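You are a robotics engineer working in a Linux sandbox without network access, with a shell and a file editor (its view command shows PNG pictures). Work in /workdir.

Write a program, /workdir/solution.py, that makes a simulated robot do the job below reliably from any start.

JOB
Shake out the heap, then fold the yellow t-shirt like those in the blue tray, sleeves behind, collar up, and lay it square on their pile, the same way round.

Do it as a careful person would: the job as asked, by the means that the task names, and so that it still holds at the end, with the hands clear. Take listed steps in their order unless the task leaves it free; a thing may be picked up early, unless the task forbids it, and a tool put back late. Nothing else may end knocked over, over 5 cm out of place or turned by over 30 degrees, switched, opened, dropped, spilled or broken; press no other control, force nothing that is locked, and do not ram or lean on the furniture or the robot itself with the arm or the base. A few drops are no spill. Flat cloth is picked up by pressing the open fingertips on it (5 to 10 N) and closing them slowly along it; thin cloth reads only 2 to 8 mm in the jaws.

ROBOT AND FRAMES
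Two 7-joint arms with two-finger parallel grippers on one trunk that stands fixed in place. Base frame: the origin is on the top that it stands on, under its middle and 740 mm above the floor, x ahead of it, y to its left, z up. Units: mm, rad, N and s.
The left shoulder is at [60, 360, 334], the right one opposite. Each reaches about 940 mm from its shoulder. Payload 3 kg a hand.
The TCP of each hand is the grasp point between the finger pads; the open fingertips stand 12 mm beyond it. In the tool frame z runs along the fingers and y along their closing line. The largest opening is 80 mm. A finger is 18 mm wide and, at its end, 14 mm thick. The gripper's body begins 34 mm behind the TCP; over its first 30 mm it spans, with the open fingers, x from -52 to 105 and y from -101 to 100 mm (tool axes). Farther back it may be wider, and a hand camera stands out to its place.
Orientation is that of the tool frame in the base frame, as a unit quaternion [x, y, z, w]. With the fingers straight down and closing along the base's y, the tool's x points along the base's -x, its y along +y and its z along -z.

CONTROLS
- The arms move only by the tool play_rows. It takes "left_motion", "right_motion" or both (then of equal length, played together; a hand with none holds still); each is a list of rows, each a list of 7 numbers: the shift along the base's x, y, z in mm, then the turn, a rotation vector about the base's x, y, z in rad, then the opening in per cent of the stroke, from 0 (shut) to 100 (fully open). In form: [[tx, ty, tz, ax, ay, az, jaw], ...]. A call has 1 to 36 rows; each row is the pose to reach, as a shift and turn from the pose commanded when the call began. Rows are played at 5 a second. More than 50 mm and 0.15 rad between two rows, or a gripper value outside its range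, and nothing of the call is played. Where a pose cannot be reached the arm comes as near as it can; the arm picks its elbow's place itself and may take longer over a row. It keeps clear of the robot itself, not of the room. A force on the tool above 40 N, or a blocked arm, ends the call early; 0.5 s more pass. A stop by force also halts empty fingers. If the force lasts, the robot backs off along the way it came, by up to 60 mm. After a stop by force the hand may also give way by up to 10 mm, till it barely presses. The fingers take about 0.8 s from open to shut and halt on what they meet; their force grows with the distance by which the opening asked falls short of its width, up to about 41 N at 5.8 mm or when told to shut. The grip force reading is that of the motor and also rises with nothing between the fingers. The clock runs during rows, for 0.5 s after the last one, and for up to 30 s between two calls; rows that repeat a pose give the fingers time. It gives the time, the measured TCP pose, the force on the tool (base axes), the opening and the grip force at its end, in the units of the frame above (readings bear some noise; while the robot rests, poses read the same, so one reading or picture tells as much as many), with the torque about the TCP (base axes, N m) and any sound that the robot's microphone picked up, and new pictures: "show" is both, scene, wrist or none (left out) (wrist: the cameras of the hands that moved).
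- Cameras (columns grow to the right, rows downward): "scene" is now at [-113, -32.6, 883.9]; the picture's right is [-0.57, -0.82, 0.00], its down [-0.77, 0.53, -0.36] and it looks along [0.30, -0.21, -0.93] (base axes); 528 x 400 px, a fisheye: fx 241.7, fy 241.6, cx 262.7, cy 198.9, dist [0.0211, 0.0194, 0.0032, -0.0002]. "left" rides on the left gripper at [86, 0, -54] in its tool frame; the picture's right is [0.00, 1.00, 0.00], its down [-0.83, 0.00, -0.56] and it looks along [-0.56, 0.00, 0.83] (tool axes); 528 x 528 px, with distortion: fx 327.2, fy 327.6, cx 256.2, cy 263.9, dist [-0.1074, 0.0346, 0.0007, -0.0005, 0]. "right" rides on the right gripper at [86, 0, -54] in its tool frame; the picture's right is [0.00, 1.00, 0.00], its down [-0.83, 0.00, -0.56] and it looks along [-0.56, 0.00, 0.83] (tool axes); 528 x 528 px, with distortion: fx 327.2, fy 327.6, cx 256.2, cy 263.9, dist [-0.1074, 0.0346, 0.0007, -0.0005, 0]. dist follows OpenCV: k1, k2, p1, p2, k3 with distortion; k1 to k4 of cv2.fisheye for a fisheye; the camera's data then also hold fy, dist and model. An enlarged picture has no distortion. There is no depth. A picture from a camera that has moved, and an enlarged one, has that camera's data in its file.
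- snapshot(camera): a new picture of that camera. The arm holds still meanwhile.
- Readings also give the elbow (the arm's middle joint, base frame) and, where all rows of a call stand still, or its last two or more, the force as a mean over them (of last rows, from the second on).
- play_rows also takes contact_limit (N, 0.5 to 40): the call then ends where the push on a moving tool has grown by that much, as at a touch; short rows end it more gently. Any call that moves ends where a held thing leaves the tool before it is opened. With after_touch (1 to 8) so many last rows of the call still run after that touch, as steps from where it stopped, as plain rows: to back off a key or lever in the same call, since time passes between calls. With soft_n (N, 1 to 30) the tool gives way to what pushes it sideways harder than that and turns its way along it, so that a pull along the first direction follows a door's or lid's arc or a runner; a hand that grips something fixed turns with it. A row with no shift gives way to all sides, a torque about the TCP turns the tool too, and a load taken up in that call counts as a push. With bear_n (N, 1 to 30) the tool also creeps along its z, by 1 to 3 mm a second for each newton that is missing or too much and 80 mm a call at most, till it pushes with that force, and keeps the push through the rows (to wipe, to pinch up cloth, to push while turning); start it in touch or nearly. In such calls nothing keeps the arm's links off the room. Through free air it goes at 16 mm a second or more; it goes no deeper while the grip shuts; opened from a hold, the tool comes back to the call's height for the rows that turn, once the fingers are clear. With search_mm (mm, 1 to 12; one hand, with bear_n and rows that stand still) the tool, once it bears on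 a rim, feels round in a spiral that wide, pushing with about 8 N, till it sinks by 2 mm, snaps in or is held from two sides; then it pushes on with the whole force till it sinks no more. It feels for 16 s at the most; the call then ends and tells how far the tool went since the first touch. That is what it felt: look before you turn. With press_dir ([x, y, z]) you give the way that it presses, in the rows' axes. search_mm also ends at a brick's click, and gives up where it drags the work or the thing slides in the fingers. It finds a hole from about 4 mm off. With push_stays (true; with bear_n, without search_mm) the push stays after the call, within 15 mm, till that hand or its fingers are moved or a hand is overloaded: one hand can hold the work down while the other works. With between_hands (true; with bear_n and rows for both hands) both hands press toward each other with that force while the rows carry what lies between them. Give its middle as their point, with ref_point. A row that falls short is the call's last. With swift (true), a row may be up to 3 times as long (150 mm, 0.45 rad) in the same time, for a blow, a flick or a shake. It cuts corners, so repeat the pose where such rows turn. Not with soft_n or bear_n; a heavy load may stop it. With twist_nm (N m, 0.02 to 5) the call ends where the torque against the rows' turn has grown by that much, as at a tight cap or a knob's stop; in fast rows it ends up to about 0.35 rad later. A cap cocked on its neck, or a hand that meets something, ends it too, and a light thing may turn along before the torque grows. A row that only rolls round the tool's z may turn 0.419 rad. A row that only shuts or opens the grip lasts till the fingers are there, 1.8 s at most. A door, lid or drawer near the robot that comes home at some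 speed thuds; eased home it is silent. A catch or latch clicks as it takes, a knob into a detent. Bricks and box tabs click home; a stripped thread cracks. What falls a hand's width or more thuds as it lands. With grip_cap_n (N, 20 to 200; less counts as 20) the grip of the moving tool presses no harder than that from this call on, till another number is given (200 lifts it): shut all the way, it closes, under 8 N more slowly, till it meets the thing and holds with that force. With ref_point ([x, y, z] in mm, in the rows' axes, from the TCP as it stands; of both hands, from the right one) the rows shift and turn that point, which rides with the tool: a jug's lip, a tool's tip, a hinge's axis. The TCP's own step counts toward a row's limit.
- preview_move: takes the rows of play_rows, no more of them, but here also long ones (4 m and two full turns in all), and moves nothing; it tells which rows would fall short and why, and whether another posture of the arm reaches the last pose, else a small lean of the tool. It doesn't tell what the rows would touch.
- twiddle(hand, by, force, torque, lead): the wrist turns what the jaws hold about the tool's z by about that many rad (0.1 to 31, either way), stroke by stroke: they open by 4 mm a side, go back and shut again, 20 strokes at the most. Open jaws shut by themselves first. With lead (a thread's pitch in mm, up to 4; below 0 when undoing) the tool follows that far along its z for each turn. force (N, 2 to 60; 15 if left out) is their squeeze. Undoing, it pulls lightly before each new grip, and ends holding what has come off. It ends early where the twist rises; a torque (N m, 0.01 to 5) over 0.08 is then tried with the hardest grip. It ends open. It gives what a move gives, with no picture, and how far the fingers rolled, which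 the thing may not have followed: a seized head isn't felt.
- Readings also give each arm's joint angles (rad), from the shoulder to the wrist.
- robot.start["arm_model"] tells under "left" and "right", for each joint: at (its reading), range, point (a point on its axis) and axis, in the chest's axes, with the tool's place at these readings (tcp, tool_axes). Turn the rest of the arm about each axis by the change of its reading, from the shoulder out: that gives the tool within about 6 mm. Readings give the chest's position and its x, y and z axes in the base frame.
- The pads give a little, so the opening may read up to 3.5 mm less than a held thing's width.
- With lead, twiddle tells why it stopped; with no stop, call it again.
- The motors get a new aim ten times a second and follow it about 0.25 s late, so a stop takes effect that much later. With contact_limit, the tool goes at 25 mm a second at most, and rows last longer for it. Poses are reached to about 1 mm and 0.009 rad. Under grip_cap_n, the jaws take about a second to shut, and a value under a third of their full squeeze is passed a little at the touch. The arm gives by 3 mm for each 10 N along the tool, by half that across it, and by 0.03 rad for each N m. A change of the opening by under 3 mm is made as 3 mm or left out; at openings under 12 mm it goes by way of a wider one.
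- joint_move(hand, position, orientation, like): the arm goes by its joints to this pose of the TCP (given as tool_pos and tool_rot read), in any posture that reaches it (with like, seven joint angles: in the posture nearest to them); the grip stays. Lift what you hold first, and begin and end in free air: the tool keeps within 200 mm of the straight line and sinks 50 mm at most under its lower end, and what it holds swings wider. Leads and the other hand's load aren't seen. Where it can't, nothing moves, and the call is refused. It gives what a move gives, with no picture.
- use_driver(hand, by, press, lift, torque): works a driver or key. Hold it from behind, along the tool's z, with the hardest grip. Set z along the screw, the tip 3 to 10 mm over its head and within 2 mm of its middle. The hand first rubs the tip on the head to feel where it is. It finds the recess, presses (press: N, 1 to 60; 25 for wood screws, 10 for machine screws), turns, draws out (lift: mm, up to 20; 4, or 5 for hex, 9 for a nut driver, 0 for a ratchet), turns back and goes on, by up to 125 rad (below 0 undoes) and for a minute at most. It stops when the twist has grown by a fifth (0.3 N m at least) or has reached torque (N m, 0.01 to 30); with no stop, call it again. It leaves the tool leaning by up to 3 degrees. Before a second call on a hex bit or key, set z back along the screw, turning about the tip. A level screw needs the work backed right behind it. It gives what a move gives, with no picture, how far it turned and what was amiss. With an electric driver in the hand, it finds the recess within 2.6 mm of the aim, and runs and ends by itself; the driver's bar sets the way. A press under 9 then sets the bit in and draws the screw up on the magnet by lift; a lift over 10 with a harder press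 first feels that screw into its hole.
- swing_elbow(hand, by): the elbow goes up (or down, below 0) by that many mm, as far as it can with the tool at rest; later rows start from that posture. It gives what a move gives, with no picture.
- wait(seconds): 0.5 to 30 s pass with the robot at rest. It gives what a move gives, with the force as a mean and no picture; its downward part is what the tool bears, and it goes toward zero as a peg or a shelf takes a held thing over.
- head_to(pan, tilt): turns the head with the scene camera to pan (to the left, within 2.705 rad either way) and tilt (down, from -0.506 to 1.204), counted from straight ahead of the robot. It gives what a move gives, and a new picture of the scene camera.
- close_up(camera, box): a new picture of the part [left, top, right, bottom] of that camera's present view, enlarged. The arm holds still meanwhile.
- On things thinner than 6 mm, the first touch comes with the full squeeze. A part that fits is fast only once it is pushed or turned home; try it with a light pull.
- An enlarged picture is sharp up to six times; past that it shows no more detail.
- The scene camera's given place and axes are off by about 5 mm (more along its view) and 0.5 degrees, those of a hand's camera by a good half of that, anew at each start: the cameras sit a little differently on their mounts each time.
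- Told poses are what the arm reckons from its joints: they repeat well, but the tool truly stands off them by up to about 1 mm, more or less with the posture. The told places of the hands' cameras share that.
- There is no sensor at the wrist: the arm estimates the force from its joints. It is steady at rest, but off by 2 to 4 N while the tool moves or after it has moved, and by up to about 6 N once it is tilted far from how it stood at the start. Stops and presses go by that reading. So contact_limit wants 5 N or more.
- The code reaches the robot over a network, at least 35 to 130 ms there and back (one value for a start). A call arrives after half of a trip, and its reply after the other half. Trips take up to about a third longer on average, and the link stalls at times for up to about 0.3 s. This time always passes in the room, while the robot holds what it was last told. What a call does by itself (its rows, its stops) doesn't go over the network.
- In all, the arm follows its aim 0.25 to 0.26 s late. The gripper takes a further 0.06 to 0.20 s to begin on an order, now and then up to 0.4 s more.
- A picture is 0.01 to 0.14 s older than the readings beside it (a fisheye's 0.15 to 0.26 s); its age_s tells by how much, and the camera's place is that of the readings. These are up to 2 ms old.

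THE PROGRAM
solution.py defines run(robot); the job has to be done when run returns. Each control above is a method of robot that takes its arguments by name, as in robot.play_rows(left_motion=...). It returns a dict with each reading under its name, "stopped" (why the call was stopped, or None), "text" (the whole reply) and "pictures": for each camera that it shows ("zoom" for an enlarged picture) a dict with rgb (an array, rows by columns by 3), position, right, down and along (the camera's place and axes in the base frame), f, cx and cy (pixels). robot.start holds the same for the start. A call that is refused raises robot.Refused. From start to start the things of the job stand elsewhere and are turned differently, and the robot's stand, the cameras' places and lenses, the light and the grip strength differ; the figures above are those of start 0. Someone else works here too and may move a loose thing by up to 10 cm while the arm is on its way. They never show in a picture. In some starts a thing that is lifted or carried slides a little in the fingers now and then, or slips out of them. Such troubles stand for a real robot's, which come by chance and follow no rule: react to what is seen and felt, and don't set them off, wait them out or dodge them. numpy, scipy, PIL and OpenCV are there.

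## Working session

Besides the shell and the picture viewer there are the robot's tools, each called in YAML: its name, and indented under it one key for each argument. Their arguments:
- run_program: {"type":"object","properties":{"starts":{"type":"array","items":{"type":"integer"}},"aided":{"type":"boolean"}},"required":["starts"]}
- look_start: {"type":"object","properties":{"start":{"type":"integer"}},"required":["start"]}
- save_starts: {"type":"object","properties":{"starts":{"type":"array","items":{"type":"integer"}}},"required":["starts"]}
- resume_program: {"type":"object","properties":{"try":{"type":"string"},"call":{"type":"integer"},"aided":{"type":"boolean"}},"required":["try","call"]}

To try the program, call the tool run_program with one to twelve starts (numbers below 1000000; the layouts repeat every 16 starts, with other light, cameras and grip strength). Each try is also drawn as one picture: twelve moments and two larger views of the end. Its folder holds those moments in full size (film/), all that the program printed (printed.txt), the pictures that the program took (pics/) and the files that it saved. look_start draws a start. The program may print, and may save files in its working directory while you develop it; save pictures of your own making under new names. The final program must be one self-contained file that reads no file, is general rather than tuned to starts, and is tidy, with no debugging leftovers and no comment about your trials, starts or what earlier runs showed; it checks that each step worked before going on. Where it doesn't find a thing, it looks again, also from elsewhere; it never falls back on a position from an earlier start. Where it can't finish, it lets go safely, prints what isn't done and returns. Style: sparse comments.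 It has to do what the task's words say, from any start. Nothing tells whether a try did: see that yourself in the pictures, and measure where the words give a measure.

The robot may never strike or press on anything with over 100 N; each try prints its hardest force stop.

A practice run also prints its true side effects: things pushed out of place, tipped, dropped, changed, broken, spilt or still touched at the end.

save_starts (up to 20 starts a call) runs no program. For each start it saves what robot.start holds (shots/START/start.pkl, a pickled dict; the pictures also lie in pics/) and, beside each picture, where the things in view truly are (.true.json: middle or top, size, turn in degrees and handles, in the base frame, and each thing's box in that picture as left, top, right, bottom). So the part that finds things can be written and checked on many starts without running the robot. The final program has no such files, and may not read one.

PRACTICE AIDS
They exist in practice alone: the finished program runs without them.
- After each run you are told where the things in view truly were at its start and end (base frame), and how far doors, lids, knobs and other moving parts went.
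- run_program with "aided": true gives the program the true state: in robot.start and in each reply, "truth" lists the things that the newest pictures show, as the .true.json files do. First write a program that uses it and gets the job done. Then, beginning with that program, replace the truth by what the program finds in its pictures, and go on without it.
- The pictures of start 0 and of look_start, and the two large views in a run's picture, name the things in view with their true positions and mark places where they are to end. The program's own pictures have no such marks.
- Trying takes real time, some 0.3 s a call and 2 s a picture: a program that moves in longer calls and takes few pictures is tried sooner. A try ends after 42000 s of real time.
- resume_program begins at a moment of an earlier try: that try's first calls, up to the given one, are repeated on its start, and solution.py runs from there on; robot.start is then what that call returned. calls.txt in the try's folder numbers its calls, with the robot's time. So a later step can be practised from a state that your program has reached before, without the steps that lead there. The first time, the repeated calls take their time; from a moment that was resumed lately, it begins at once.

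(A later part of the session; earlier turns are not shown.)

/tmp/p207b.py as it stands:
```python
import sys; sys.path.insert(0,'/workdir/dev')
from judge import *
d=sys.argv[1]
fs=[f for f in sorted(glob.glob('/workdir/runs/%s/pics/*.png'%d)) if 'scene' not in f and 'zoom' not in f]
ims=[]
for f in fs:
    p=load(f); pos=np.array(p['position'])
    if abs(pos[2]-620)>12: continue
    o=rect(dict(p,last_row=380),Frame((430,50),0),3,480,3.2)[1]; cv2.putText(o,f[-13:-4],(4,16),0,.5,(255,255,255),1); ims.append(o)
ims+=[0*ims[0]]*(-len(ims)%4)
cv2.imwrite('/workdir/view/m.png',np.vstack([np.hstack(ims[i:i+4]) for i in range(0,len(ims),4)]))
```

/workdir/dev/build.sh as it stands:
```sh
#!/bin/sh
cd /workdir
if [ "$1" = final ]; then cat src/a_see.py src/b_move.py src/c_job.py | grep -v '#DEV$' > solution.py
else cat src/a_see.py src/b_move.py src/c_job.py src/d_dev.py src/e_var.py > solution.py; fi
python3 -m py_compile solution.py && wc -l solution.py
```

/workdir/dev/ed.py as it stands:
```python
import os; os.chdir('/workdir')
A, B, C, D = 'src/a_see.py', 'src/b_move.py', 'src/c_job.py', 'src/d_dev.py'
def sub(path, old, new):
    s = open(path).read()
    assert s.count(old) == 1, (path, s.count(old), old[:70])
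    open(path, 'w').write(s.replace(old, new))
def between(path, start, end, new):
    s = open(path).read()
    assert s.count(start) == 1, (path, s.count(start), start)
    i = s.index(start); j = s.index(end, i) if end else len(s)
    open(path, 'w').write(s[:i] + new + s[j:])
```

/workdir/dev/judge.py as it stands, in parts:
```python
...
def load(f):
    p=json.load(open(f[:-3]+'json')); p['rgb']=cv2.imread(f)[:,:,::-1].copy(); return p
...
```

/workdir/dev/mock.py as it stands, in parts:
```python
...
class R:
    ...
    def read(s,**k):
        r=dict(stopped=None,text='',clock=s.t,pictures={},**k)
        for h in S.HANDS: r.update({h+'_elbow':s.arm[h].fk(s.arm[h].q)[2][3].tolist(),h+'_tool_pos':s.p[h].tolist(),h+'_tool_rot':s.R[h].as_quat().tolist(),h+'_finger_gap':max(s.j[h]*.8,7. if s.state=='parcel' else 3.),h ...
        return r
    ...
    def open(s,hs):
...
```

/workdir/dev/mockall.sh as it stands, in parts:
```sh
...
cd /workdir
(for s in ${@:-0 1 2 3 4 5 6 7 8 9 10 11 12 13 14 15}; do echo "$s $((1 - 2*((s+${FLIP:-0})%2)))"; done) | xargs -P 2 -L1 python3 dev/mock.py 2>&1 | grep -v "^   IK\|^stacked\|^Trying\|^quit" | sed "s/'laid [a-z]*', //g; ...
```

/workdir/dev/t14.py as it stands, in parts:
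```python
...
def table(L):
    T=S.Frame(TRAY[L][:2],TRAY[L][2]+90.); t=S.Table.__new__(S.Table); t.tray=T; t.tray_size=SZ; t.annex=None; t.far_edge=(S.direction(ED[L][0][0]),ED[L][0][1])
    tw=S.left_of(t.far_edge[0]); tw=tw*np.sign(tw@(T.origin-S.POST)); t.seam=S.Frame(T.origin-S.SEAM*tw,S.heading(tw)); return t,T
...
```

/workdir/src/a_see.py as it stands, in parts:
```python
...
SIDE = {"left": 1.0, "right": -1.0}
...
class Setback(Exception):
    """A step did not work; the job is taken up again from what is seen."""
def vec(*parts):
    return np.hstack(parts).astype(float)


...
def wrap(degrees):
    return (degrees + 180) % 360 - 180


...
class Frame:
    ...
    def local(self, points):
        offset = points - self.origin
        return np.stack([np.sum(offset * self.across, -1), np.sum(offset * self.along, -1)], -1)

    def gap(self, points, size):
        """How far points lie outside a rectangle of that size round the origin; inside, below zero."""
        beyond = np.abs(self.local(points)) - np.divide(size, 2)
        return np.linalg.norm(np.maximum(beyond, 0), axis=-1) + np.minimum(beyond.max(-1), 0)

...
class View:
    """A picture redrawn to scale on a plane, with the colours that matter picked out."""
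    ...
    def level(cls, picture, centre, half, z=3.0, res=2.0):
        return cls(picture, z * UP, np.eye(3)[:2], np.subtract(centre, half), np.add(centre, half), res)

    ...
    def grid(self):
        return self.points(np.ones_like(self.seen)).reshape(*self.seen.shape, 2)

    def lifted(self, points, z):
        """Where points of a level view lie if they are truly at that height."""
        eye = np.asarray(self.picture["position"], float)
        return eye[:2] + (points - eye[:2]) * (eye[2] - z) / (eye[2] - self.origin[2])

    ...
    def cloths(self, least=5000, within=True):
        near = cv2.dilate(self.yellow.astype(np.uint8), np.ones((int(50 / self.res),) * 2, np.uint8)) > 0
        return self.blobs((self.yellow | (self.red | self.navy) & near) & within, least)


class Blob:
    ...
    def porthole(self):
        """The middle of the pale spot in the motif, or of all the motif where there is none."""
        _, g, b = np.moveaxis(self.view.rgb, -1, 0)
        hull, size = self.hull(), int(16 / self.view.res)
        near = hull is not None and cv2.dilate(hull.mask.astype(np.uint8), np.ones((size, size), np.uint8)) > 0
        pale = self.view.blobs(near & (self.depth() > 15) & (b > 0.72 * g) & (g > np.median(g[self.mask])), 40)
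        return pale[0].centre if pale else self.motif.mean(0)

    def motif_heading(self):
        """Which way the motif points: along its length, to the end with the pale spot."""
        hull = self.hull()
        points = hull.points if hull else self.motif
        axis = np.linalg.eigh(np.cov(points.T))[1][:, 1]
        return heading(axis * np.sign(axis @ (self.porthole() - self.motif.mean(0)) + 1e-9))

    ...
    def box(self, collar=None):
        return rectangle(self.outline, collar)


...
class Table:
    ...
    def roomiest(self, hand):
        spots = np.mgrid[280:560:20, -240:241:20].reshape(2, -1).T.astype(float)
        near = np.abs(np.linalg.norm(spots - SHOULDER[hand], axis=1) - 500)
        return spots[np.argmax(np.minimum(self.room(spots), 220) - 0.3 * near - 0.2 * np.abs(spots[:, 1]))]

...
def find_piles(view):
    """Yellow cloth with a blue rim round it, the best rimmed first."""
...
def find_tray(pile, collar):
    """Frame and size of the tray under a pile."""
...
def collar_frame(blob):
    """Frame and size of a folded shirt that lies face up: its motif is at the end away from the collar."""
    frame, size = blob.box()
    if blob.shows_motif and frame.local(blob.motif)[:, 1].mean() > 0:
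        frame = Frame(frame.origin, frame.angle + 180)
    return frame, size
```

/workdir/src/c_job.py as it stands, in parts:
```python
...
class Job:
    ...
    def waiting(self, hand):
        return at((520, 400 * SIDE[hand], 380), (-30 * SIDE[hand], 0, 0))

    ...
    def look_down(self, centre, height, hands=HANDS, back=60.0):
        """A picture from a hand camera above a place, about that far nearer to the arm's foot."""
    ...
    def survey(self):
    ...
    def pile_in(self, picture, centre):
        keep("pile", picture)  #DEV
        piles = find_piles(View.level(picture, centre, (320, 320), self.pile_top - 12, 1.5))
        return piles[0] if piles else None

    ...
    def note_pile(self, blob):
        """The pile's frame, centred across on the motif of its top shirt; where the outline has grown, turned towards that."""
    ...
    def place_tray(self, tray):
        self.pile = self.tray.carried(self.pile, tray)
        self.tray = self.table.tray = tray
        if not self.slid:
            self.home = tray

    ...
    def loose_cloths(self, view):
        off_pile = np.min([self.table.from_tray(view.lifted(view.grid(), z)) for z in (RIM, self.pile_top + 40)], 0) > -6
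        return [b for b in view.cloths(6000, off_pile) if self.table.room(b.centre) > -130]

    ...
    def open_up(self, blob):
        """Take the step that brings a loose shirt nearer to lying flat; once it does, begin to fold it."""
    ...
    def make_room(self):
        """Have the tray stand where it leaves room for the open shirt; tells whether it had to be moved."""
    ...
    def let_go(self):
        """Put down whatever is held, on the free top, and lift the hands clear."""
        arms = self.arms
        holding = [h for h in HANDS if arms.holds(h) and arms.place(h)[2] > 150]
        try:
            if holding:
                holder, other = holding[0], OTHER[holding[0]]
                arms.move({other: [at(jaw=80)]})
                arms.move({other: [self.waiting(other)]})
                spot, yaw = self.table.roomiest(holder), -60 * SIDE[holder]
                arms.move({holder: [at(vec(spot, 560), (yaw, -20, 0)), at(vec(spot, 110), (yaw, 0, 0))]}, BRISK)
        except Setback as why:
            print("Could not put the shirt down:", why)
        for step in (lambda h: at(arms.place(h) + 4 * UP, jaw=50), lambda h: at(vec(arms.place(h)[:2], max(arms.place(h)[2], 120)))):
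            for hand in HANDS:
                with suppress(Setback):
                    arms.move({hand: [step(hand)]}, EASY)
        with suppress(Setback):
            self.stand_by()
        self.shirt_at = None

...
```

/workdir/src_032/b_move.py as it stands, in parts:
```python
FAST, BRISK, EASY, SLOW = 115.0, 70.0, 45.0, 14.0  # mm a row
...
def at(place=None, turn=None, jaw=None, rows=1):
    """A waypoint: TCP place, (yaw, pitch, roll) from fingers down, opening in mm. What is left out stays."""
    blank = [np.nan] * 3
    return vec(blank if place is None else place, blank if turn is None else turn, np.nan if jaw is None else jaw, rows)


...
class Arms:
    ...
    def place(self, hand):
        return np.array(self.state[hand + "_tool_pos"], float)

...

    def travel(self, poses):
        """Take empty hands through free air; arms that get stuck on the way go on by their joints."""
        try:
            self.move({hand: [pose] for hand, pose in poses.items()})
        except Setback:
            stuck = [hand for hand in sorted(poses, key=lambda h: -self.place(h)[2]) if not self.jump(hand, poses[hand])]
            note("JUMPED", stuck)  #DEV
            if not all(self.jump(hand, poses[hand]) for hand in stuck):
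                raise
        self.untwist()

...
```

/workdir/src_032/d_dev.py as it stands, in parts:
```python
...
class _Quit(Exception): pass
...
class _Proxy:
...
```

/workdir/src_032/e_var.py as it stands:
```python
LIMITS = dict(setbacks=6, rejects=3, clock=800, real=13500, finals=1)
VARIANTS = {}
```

```bash
cd /workdir; python3 - <<'E'
s=open('dev/mock.py').read()
head,tail=s.split("S.Job.snagged=lambda s,h:False\n")
open('/tmp/mock_uneven.py','w').write(head+'''S.Job.snagged=lambda s,h:False
_st=S.Job.stack; N_=int(os.environ['N'])
def stack(job,blob):
    S.hem_showing=lambda o:25 if job.lifts<N_ and not job.refolds else 0
    return _st(job,blob)
S.Job.stack=stack
'''+tail)
open('/tmp/mock_207.py','w').write(head+'''S.Job.snagged=lambda s,h:False
def ld(n):
    f=glob.glob('/workdir/runs/032_start207/pics/%03d_*.png'%n)[0]; p=json.load(open(f[:-3]+'json')); p['rgb']=cv2.imread(f)[:,:,::-1].copy(); return dict(p,last_row=350)
for n in (187,229,269):
    r=R(); job=S.Job(S._Proxy(r)); S.LIMITS['real']=1e9; job.survey(); job.make_room(); r.worst={}
    p=ld(n); pile=S.find_piles(S.View.level(p,(280,-242),(320,320),34,1.5))[0]; tray,_=S.find_tray(pile,135); job.place_tray(tray)
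    job.look_down(np.array([430.,50]),620); b=job.loose_cloths(S.View.level(p,(450,100),(400,400),3))[0]; job.lays=['hem']; job.relays=1; r.state='x'
    job.open_up(b); print(n,job.stage,r.worst)
job.pile_size=np.array([179.,221]); job.pile_top=46
for f in sorted(glob.glob('/workdir/runs/032_start207/pics/*.png')):
    j=json.load(open(f[:-3]+'json'))
    if abs(j['position'][2]-430)<5 and int(os.path.basename(f)[:3])>380:
        p=ld(int(os.path.basename(f)[:3])); pile=job.pile_in(p,np.array(j['position'][:2]))
        if not pile: continue
        job.place_tray(S.find_tray(pile,job.tray.angle)[0]); job.note_pile(pile); print(f[-13:],job.tray.local(job.pile.origin).round(),round(S.wrap(job.pile.angle-job.tray.angle),1),job.tray.local(pile.view.lifted(pile.porthole(),46)).round())
''')
E
for a in "14 1 1" "13 -1 1" "5 -1 2" "15 -1 2" "3 -1 2"; do set -- $a; N=$3 python3 /tmp/mock_uneven.py $1 $2 2>&1 | sed "s/'laid [a-z]*', //g; s/'set NONE of 0[^']*', //; s/'ASIDE[^']*', //; s/'FINAL[^']*', //; s/move //g; s/[.']//g" | tr -s ' ' | cut -c1-230; done; python3 /tmp/mock_207.py 15 1 2>&1 | cut -c1-400
```

```text
stacked [1 1] 0
== 14 1 t=245 [park [440 50] 90, slide [620 290] 138, lay [620 291] 138, END]
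 IK (124, right, elbow) ([4620, -2620, 2840], 125)
 IK (125, right, elbow) ([5200, -4000, 3800], 142)
stacked [0 3] 0
== 13 -1 t=216 [park [560 -70] 170, slide [590 230] 164, lay [590 230] 164, END]
stacked [-1 2] 0
== 5 -1 t=252 [park [470 20] 140, park [470 20] 140, slide [590 290] 137, lay [590 290] 137, END]
 IK (70, left) ([2660, 2280, 240], 0, (004), [05, 02, -01, 30, -09, 02, -04])
 IK (71, left) ([2660, 2280, 440], 0, (00), [04, 01, 01, 30, -07, 02, -06])
 IK (83, right, elbow) ([4880, -3480, 3490], 91)
 IK (87, right) ([6600, 2110, 1100], 12, (021), [08, 14, 01, 03, -03, 14, -21])
stacked [-0 2] 0
== 15 -1 t=284 [park [590 110] 125, park [584 118] 125, slide [ 440 -100] 132, lay [ 440 -100] 132, END]
 IK (47, left, elbow) ([2960, 1650, 2170], 86)
 IK (103, left) ([2660, 2470, 240], 0, (002), [04, 02, -01, 30, -10, 01, -04])
 IK (104, left) ([2960, 2300, 620], 0, (003), [03, 00, 01, 30, -04, 03, -09])
stacked [-0 2] 0
== 3 -1 t=247 [park [560 110] 130, park [560 110] 130, slide [ 410 -100] 121, lay [ 412 -100] 121, END]
 IK (83, right, elbow) ([4810, -3520, 3450], 94)
187 half {}
Traceback (most recent call last):
  File "/tmp/mock_207.py", line 126, in <module>
    job.look_down(np.array([430.,50]),620); b=job.loose_cloths(S.View.level(p,(450,100),(400,400),3))[0]; job.lays=['hem']; job.relays=1; r.state='x'
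                                              ~~~~~~~~~~~~~~~~~~~~~~~~~~~~~~~~~~~~~~~~~~~~~~~~~~~~~~~^^^
IndexError: list index out of range
```

```bash
cd /workdir; sed -i 's/^    r=R(); job=S.Job/    F=S.Frame(LAY[:2],LAY[2]+90); r=R(); job=S.Job/' /tmp/mock_207.py; python3 /tmp/mock_207.py 15 1 2>&1 | cut -c1-400
```

```text
187 half {}
229 half {}
269 half {}
395_right.png [ 0. -0.] 9.7 [  7. -34.]
413_right.png [ 0. -0.] 9.9 [  7. -33.]
426_right.png [ 0. -0.] 9.9 [-32.  -6.]
446_right.png [ 0. -0.] 9.9 [-8.  3.]
/456_left.png [ 0. -0.] 0.5 [-4. -9.]
/458_left.png [ 0. -0.] 0.6 [ -4. -10.]
/460_left.png [ 0. -0.] -0.5 [12. -3.]
```

```bash
cd /workdir; for s in 200 210 211 204 209; do echo == $s; cat runs/032_start$s/printed.txt | cut -c1-200; ls runs/032_start$s/pics/*.png | sed 's/.*\///; s/.png//; s/_left/l/; s/_right/r/; s/_scene/s/; s/_zoom/z/' | tr '\n' ' '; echo; done; grep -v -E "^[0-9]+ [0-9.]+ s [a-z_]+$" runs/032_start210/calls.txt | head
```

```text
== 200
Trying again: a pose was out of reach
Opening the shirt up again: it cannot be finished as it lies.
000l 000r 000s 002s 004r 006r 009s 012l 020r 022r 029l 031l 042l 043r 045l 056z 075s 077l 087z 097l 098r 103l 112z 120l 121r 123l 139l 149z 156l 157r 159l 168z 177l 178r 180l 195l 196r 199l 208z 216l 217r 220l 234l 235r 239l 249z 256l 257r 260l 268z 277l 278r 280l 293l 305l 318r 320l 337r 339l 351r 353l 371r 382r 384r 386r 388s 
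== 210
Trying again: a pose was out of reach
Could not put the shirt down: a pose was out of reach
Opening the shirt up again: it cannot be finished as it lies.
000l 000r 000s 002s 004l 007l 009s 011l 018r 021r 027l 029l 040l 041r 043l 053z 062l 063r 067l 085l 086r 088l 099z 107l 108r 111l 129l 140l 171l 175l 193l 196l 209l 212l 246l 248s 251l 253l 265l 267l 277r 279r 284l 286l 292r 294r 298r 300r 309l 310r 312l 326z 332l 333r 338l 347z 354l 355r 359l 373l 384l 395l 398l 414l 417l 430l 432l 453l 464l 466l 468l 471s 
== 211
Opening the shirt up again: it cannot be finished as it lies.
000l 000r 000s 002s 004r 006r 008s 011l 019r 021r 027l 029l 039l 040r 043l 054z 063l 064r 068l 079z 089l 091r 096l 110l 122l 136r 140l 158r 162l 171r 173r 178l 181l 190l 191r 193l 209l 210r 212l 220z 229l 230r 234l 246l 256l 275r 278r 296r 298l 311r 313l 332r 344r 346r 348r 350s 
== 204
000l 000r 000s 002s 004r 006r 009s 012r 022r 025r 030r 032r 038l 041l 052l 053r 055l 072l 073r 075l 093l 094r 096l 112l 113r 116l 127z 134l 135r 137l 146z 155l 156r 160l 177l 188l 203r 206l 224r 226l 240r 243l 263r 275r 277r 279r 281s 
== 209
000l 000r 000s 003s 005r 007r 010s 012r 021r 024r 030l 032l 037l 039l 049l 050r 054l 071l 072r 075r 085z 094l 095r 098r 112r 128r 157r 160l 217r 221l 260r 263l 286r 297r 299r 301r 303s 
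```

```bash
cd /workdir; python3 /tmp/p207b.py 032_start200; cp view/m.png view/m200.png; python3 /tmp/p207b.py 032_start210
```

```text
(no output)
```

View /workdir/view/m200.png

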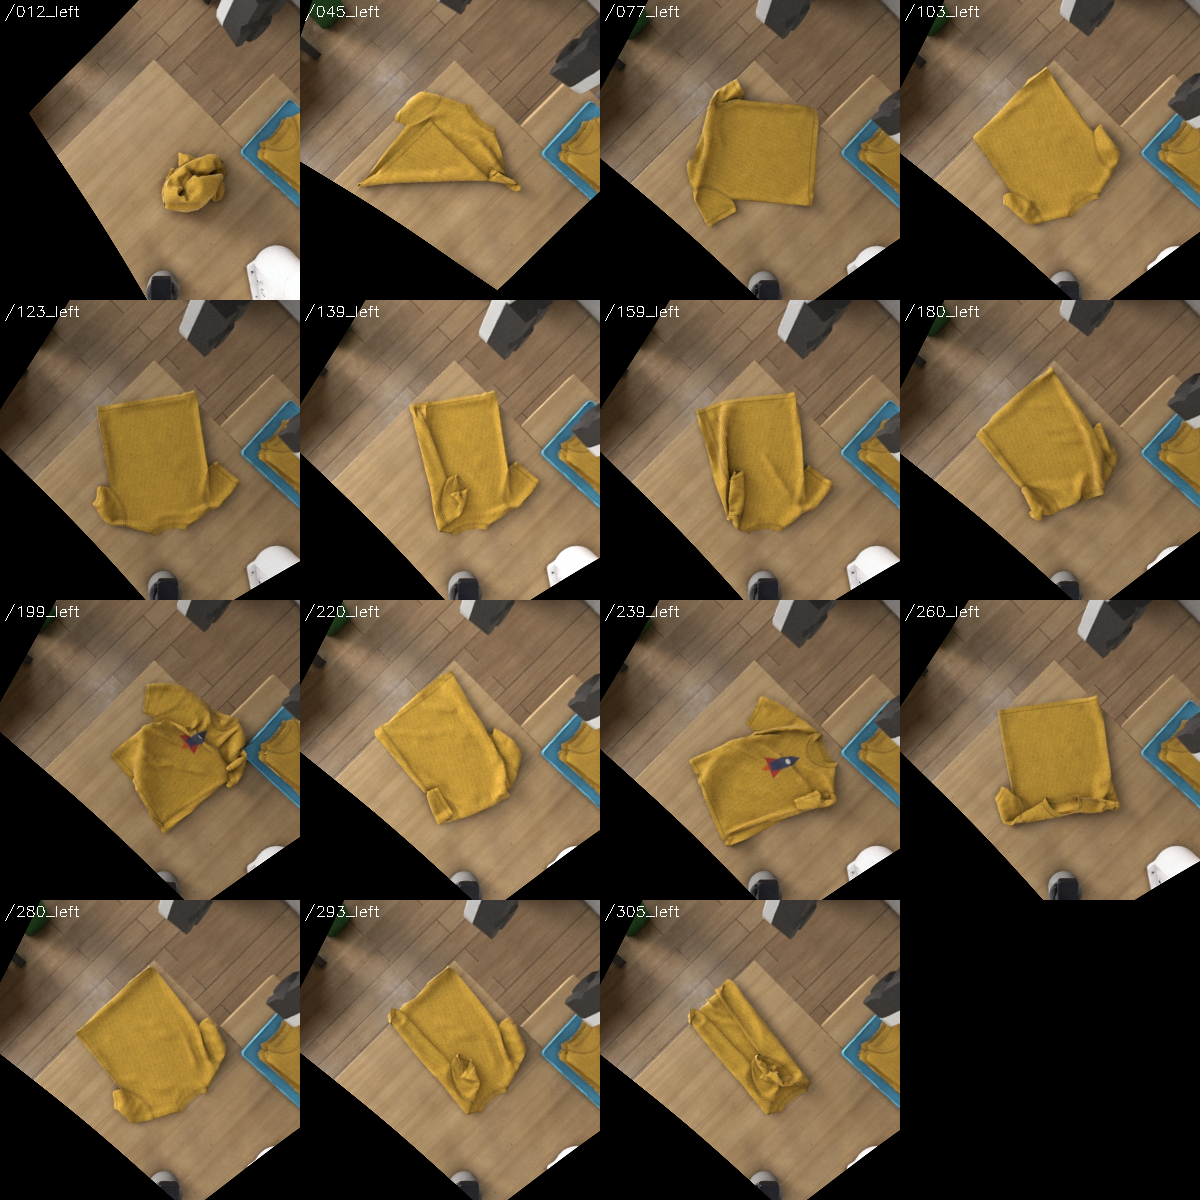

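View /workdir/view/m.png

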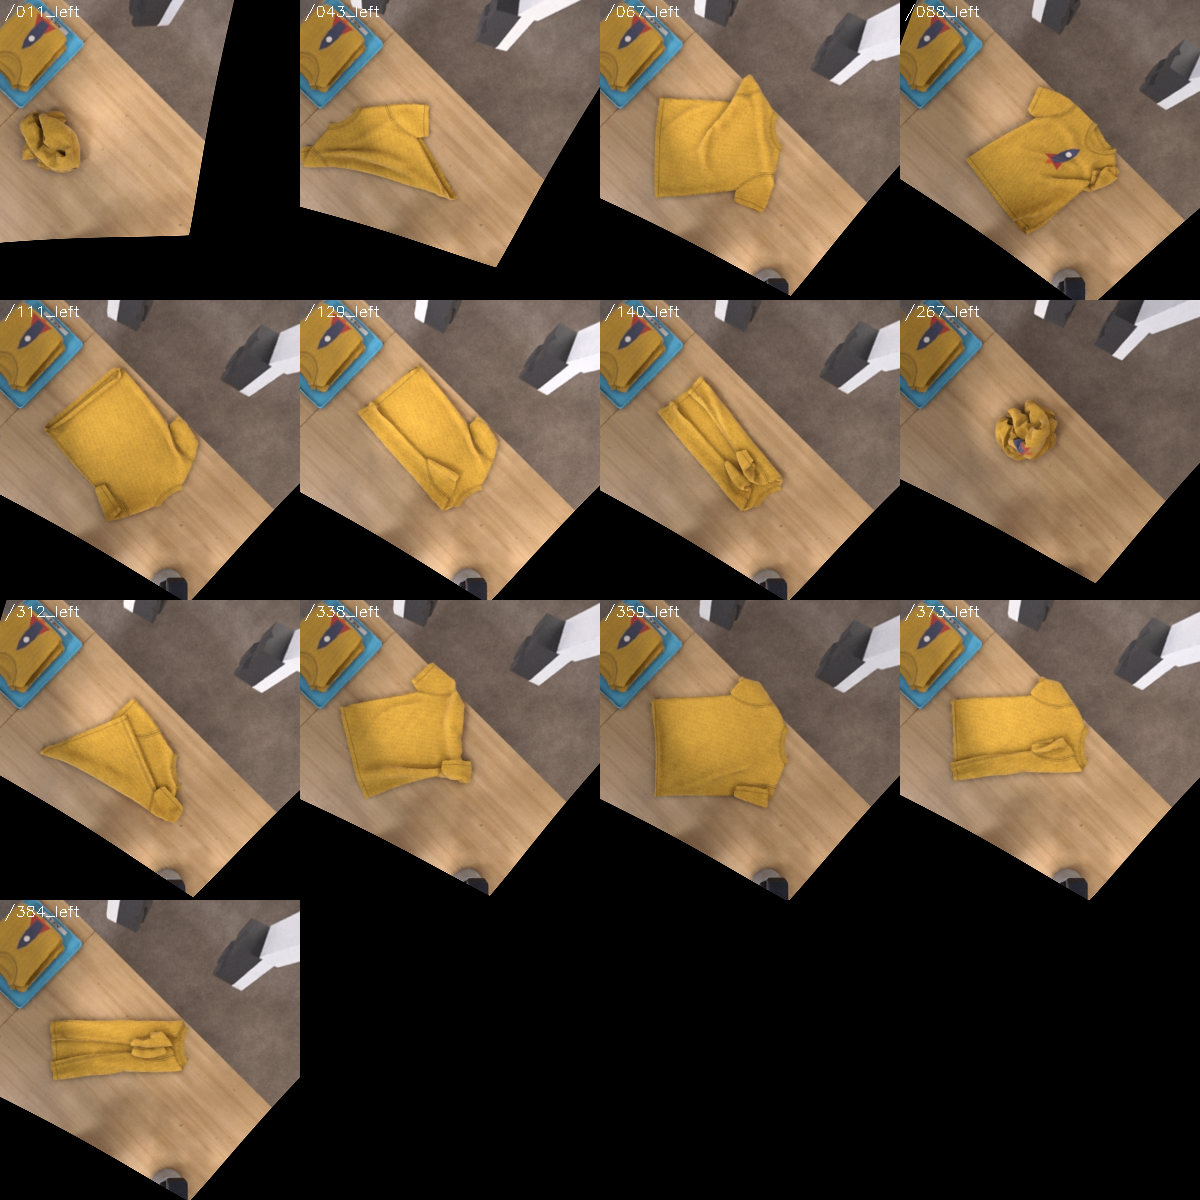

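```bash
cd /workdir; sed -n '213,262p' runs/032_start210/calls.txt | awk '{printf "%s:%s:%s ",$1,$2,substr($4,1,4)}'; echo; ls runs/032_start210/film; python3 - <<'E'
import cv2,glob,numpy as np
d='/workdir/runs/032_start210/'
fs=[glob.glob(d+'pics/%s_*.png'%n)[0] for n in ('209','212','246','248','251','253')]
ims=[cv2.resize(cv2.imread(f),(400,400)) for f in fs]
for i,f in zip(ims,fs): cv2.putText(i,f[-13:],(4,16),0,.6,(255,255,255),2)
cv2.imwrite('/workdir/view/m.png',np.vstack([np.hstack(ims[:3]),np.hstack(ims[3:])]))
E
```

```text
213:334.5:play 214:336.5:join 215:336.6:snap 216:338.4:play 217:338.4:snap 218:338.6:prev 219:341.5:play 220:344.3:join 221:344.4:prev 222:345.5:play 223:346.8:play 224:347.8:play 225:352.3:play 226:354.8:play 227:356.2:play 228:356.3:snap 229:358.8:play 230:358.9:snap 231:359.0:prev 232:361.7:play 233:363.0:join 234:363.1:prev 235:365.2:play 236:367.8:play 237:369.5:play 238:373.4:play 239:373.4:snap 240:374.7:play 241:374.8:snap 242:381.8:play 243:383.9:play 244:385.9:play 245:387.8:play 246:387.9:snap 247:389.3:play 248:389.3:snap 249:396.3:play 250:398.6:play 251:400.6:play 252:402.3:play 253:402.4:snap 254:404.2:play 255:404.2:snap 256:407.7:play 257:408.7:play 258:410.0:play 259:410.1:snap 260:411.1:play 261:411.1:snap 262:415.3:play 
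00_0s.png
01_29s.png
02_56s.png
03_92s.png
04_132s.png
05_188s.png
06_237s.png
07_328s.png
08_440s.png
09_579s.png
10_646s.png
11_684s.png
```

View /workdir/view/m.png

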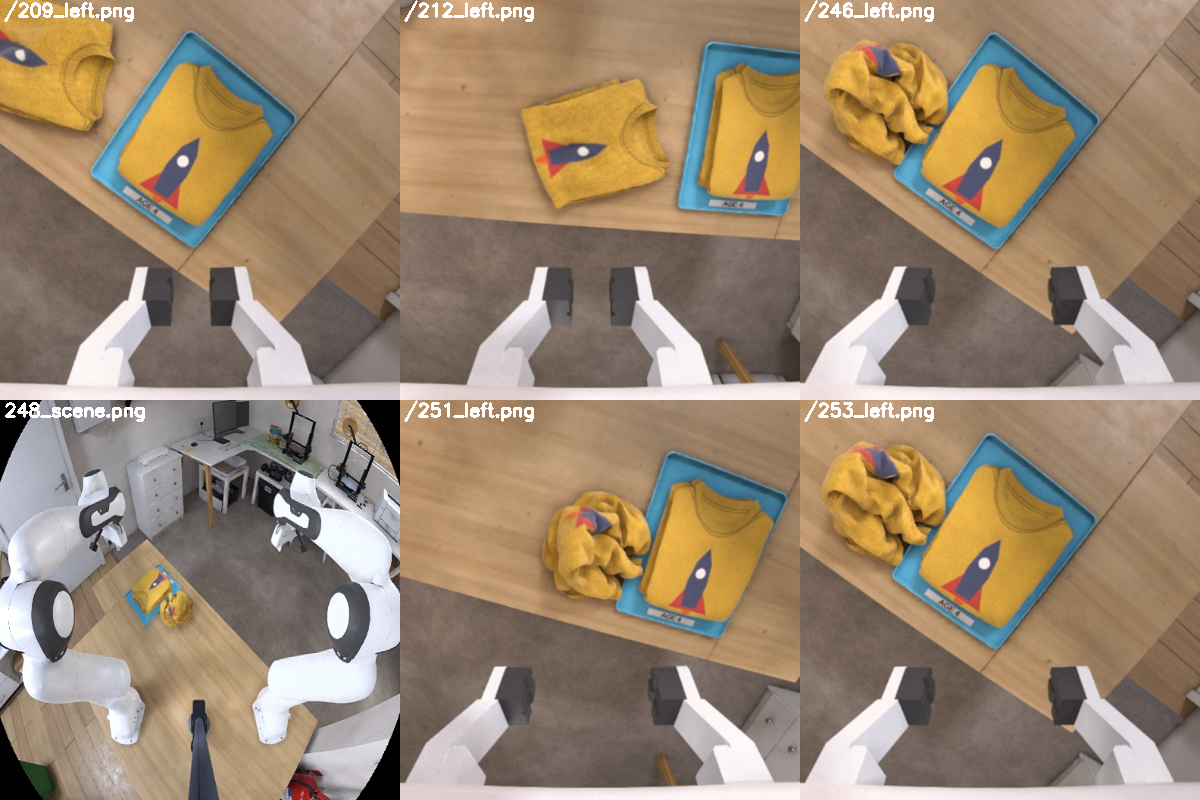

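```bash
cd /workdir; python3 - <<'E'
import glob,os
L=[l.split() for l in open('/workdir/runs/032_start210/calls.txt') if l[0].isdigit()]
pics=sorted(os.path.basename(f)[:-4] for f in glob.glob('/workdir/runs/032_start210/pics/*.png') if not os.path.basename(f).startswith('000'))
k=0;o=[]
for n,t,_,name in L:
    tag=name[:4]
    if name in('snapshot','head_to','close_up'): tag='['+pics[k]+']'; k+=1
    if 140<int(n)<216: o.append('%s:%s:%s'%(n,t,tag))
print(' '.join(o))
E
python3 - <<'E'
import sys; sys.path.insert(0,'/workdir/dev')
from judge import *
d='/workdir/runs/032_start210/pics/'
for n in ('171','175','193','196','209','212'):
    p=dict(load(glob.glob(d+n+'_*.png')[0]),last_row=350); c=np.array(p['position'][:2])
    piles=find_piles(View.level(p,c,(400,400),34,1.5))
    if abs(p['position'][2]-430)<5: F,s=collar_frame(piles[0]); t,ts=find_tray(piles[0],F.angle); print(n,'tray',t.origin.round(),round(wrap(t.angle)))
    else:
        v=View.level(p,c,(400,400),12); b=[b for b in v.cloths(20000,t.gap(v.grid(),ts)>0)][0]; G,s=b.box(b.motif_heading()); print(n,'parcel',G.origin.round(),round(wrap(G.angle)),s.round())
E
python3 -c "
import cv2,numpy as np
a=[cv2.imread('/workdir/runs/032_start210/film/%s'%f) for f in ('06_237s.png','07_328s.png')]
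cv2.imwrite('/workdir/view/m.png',np.hstack([cv2.resize(i,(600,int(600*i.shape[0]/i.shape[1]))) for i in a]))"
```

```text
141:215.1:join 142:217.4:join 143:217.4:[171_left] 144:220.0:play 145:221.4:join 146:221.5:[175_left] 147:223.5:prev 148:225.7:play 149:227.5:join 150:227.5:prev 151:228.9:play 152:231.5:play 153:232.7:play 154:236.6:play 155:238.7:play 156:242.0:play 157:244.1:play 158:245.5:play 159:248.4:play 160:249.3:play 161:253.3:join 162:253.4:[193_left] 163:256.0:play 164:257.9:join 165:257.9:[196_left] 166:259.9:prev 167:260.0:prev 168:261.9:play 169:261.9:prev 170:263.6:play 171:265.0:play 172:265.9:play 173:269.7:play 174:271.4:play 175:273.7:play 176:275.4:join 177:275.4:[209_left] 178:277.5:play 179:277.5:[212_left] 180:279.4:prev 181:283.6:play 182:286.9:play 183:289.1:join 184:294.9:join 185:294.9:prev 186:296.4:play 187:299.1:play 188:300.7:play 189:303.2:play 190:305.0:play 191:306.4:play 192:307.1:play 193:307.9:play 194:308.6:play 195:309.4:play 196:310.6:play 197:311.4:play 198:312.1:play 199:312.9:play 200:314.1:play 201:314.9:play 202:316.1:play 203:317.4:play 204:318.1:play 205:318.9:play 206:319.6:play 207:323.7:join 208:327.6:join 209:329.4:play 210:329.5:[246_left] 211:331.5:play 212:332.5:[248_scene] 213:334.5:play 214:336.5:join 215:336.6:[251_left]
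171 tray [748. 449.] 136
175 parcel [507. 191.] 39 [191. 215.]
193 tray [748. 449.] 136
196 parcel [417.  64.] 67 [191. 232.]
209 tray [588. 287.] 135
212 parcel [418.  64.] 66 [190. 233.]
```

```bash
cd /workdir; cat > /tmp/e8.py <<'E'
import sys; sys.path.insert(0,'/workdir/dev')
from ed import *
sub(C,'''                arms.move({other: [at(jaw=80)]})
                arms.move({other: [self.waiting(other)]})
                spot, yaw = self.table.roomiest(holder), -60 * SIDE[holder]
                arms.move({holder: [at(vec(spot, 560), (yaw, -20, 0)), at(vec(spot, 110), (yaw, 0, 0))]}, BRISK)
''','''                spot, yaw = self.table.roomiest(holder), -60 * SIDE[holder]
                with suppress(Setback):
                    arms.move({other: [at(jaw=80)]})
                    arms.travel({other: self.waiting(other)}, BRISK)
                arms.travel({holder: at(vec(spot, 560), (yaw, -20, 0))}, BRISK)
                arms.move({holder: [at(vec(spot, 110), (yaw, 0, 0))]}, BRISK)
''')
sub(B,'''    def travel(self, poses):
        """Take empty hands through free air; arms that get stuck on the way go on by their joints."""
        try:
            self.move({hand: [pose] for hand, pose in poses.items()})
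''','''    def travel(self, poses, step=FAST):
        """Take hands through free air; arms that get stuck on the way go on by their joints."""
        try:
            self.move({hand: [pose] for hand, pose in poses.items()}, step)
''')
E
python3 /tmp/e8.py && dev/build.sh && python3 - <<'E'
s=open('/workdir/dev/mock.py').read()
head,tail=s.split("S.Job.snagged=lambda s,h:False\n")
open('/tmp/mock_drop.py','w').write(head+'''S.Job.snagged=lambda s,h:False
_mv=S.Arms.move; bad=[0,0]
def move(a,paths,*k,**kw):
    if r.state=='parcel' and len(r.held)==2 and a.place('left')[2]>150 and not bad[1]: bad[:]=[3,1]
    if bad[0]:
        bad[0]-=1
        if bad[0]!=1: raise S.Setback('a pose was out of reach')
    return _mv(a,paths,*k,**kw)
S.Arms.move=move
_lg=S.Job.let_go
def lg(j):
    _o=R.open
    def op(s,hs): print('opened',hs,[s.p[h].round() for h in hs]); [s.held.pop(h,None) for h in hs]
    R.open=op; _lg(j); R.open=_o; raise S._Quit()
S.Job.let_go=lg
'''+tail)
E
for a in "2 1" "15 1" "3 1"; do python3 /tmp/mock_drop.py $a 2>&1 | grep -v "==" | cut -c1-160; done
```

```text
1937 solution.py
Trying again: a pose was out of reach
opened ['right'] [array([564.,  75., 198.])]
opened ['left'] [array([360.,   0., 114.])]
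quit
   IK (63, 'left', 'elbow') ([204.0, 119.0, 488.0], 131)
   IK (64, 'left', 'elbow') ([204.0, 119.0, 488.0], 131)
   IK (66, 'left', 'elbow') ([312.0, 182.0, 301.0], 88)
   IK (113, 'left') ([492.0, 201.0, 198.0], 53, (0.0), [0.7, 0.3, -0.5, 2.0, -2.6, -0.6, 1.9])
Trying again: a pose was out of reach
opened ['right'] [array([501., -66., 198.])]
opened ['left'] [array([460.,  60., 114.])]
quit
   IK (47, 'left', 'elbow') ([296.0, 165.0, 217.0], 86)
Trying again: a pose was out of reach
opened ['right'] [array([474., 134., 197.])]
opened ['left'] [array([300., 140., 114.])]
quit
   IK (78, 'left') ([252.0, 210.0, 44.0], 0, (0.04), [0.7, 0.1, -0.1, 3.0, -1.0, 0.3, 0.0])
   IK (102, 'left') ([334.0, 226.0, 32.0], 18, (0.0), [0.1, 0.2, 0.2, 2.8, -2.0, 0.2, 2.1])
   IK (103, 'left') ([334.0, 251.0, 32.0], 0, (0.01), [-0.7, 0.3, 0.8, 2.8, -2.0, 0.4, 2.1])
   IK (104, 'left') ([388.0, 248.0, 130.0], 0, (0.05), [-0.1, -0.2, 0.4, 3.0, -0.4, 0.1, 0.7])
```

```bash
cd /workdir; dev/build.sh final; python3 -m pyflakes solution.py 2>/dev/null; awk 'length>134' solution.py | cut -c1-80; grep -n -E "note\(|peek\(|keep\(|draw\(|DEV|open\(" solution.py | head; (for a in "14 1" "15 -1" "4 1" "5 -1" "0 -1" "7 1"; do echo $a; done) | xargs -P 2 -L1 python3 /tmp/mockf.py 2>&1 | grep -v IK | cut -c1-120; rm -rf src_033; cp -r src src_033; cp solution.py dev/final_033.py; diff dev/final_032.py solution.py | grep "^>" | cut -c1-150
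```

```text
1794 solution.py
stacked [1. 1.] 0
final 14 done 245 [423. 648.] [422. 649.]
stacked [-0.  2.] 0
final 15 done 257 [532. 118.] [532. 118.]
stacked [-1.  3.] 0
final 5 done 205 [816. 386.] [816. 386.]
stacked [2. 3.] 0
final 4 done 223 [ 407. -438.] [ 407. -438.]
stacked [3. 3.] 0
final 7 done 215 [490. 753.] [490. 754.]
stacked [-1.  3.] 0
final 0 done 254 [551. 161.] [551. 161.]
> def hem_showing(outline):
>     """How far the lower half of a folded shirt sticks out beside its shoulders; the outline is in the shirt's frame."""
>     u, v = outline.T
>     top = v > v.max() - 44
>     shoulders, below = u[top], u[~top & (v > 0)]
>     return max(below.max() - shoulders.max(), shoulders.min() - below.min())
> 
> 
>     def travel(self, poses, step=FAST):
>         """Take hands through free air; arms that get stuck on the way go on by their joints."""
>             self.move({hand: [pose] for hand, pose in poses.items()}, step)
> SMOOTHING = 15000.0  # what it is worth to lift and lay an uneven folded shirt once more
>         self.relays = self.refolds = self.misses = self.shifts = self.lifts = self.stackings = 0
>         """The pile's frame, centred across on the motif of its top shirt; where the outline has grown, turned towards that."""
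>         elif abs(twist := wrap(blob.motif_heading() - self.tray.angle)) < 30:
>             self.pile = Frame(self.pile.origin, self.tray.angle + 0.6 * twist)
>         thin = blob.area > OPEN_AREA
>         over_pile = self.table.from_tray(np.array(points) + 60 * outward).min() < 0  # a tilted hand would brush the pile
>         pinch = Pinch(self.table, edges, outward, yaws, tilt=1 if thin and over_pile else 4, thickness=4 if thin else 8)
>             ends = SHIRT[(SHIRT_WEIGHTS > 0) & (np.abs(SHIRT[:, 1] + SHIRT_LENGTH / 2) > 160)]
>             clear = self.table.from_tray(fit.frame.world(*np.hsplit(ends, 2))).min() > 3
>         # The hem end is folded a little narrower, so that the collar end will cover it.
>         return self.folds(points, outward, [crease - 4, crease - 6], [23, 22] if side > 0 else [28, 26], {0: 0})
>         self.shifts = self.lifts = 0
>         if not self.neat(blob, size, self.pile_size + [5, 2], (23, 25)) or np.any(np.abs(self.porthole - [0, -20]) > 21):
>             return False
>         uneven = hem_showing(parcel.local(blob.outline)) > 16 + 2 * min(self.refolds, 3)
>         if uneven and self.lifts > 1:
>         smoothing = SMOOTHING * (uneven and not self.misses)  # the halves straighten out as they hang
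>         moves += [(cost - smoothing, "park", park) for cost, park in parking_places(self.table, docks, parcel)]
>                 self.shirt_at, self.lifts = goal.origin, self.lifts + 1
>                 with suppress(Setback):
>                     arms.move({other: [at(jaw=80)]})
>                     arms.travel({other: self.waiting(other)}, BRISK)
>                 arms.travel({holder: at(vec(spot, 560), (yaw, -20, 0))}, BRISK)
>                 arms.move({holder: [at(vec(spot, 110), (yaw, 0, 0))]}, BRISK)
```

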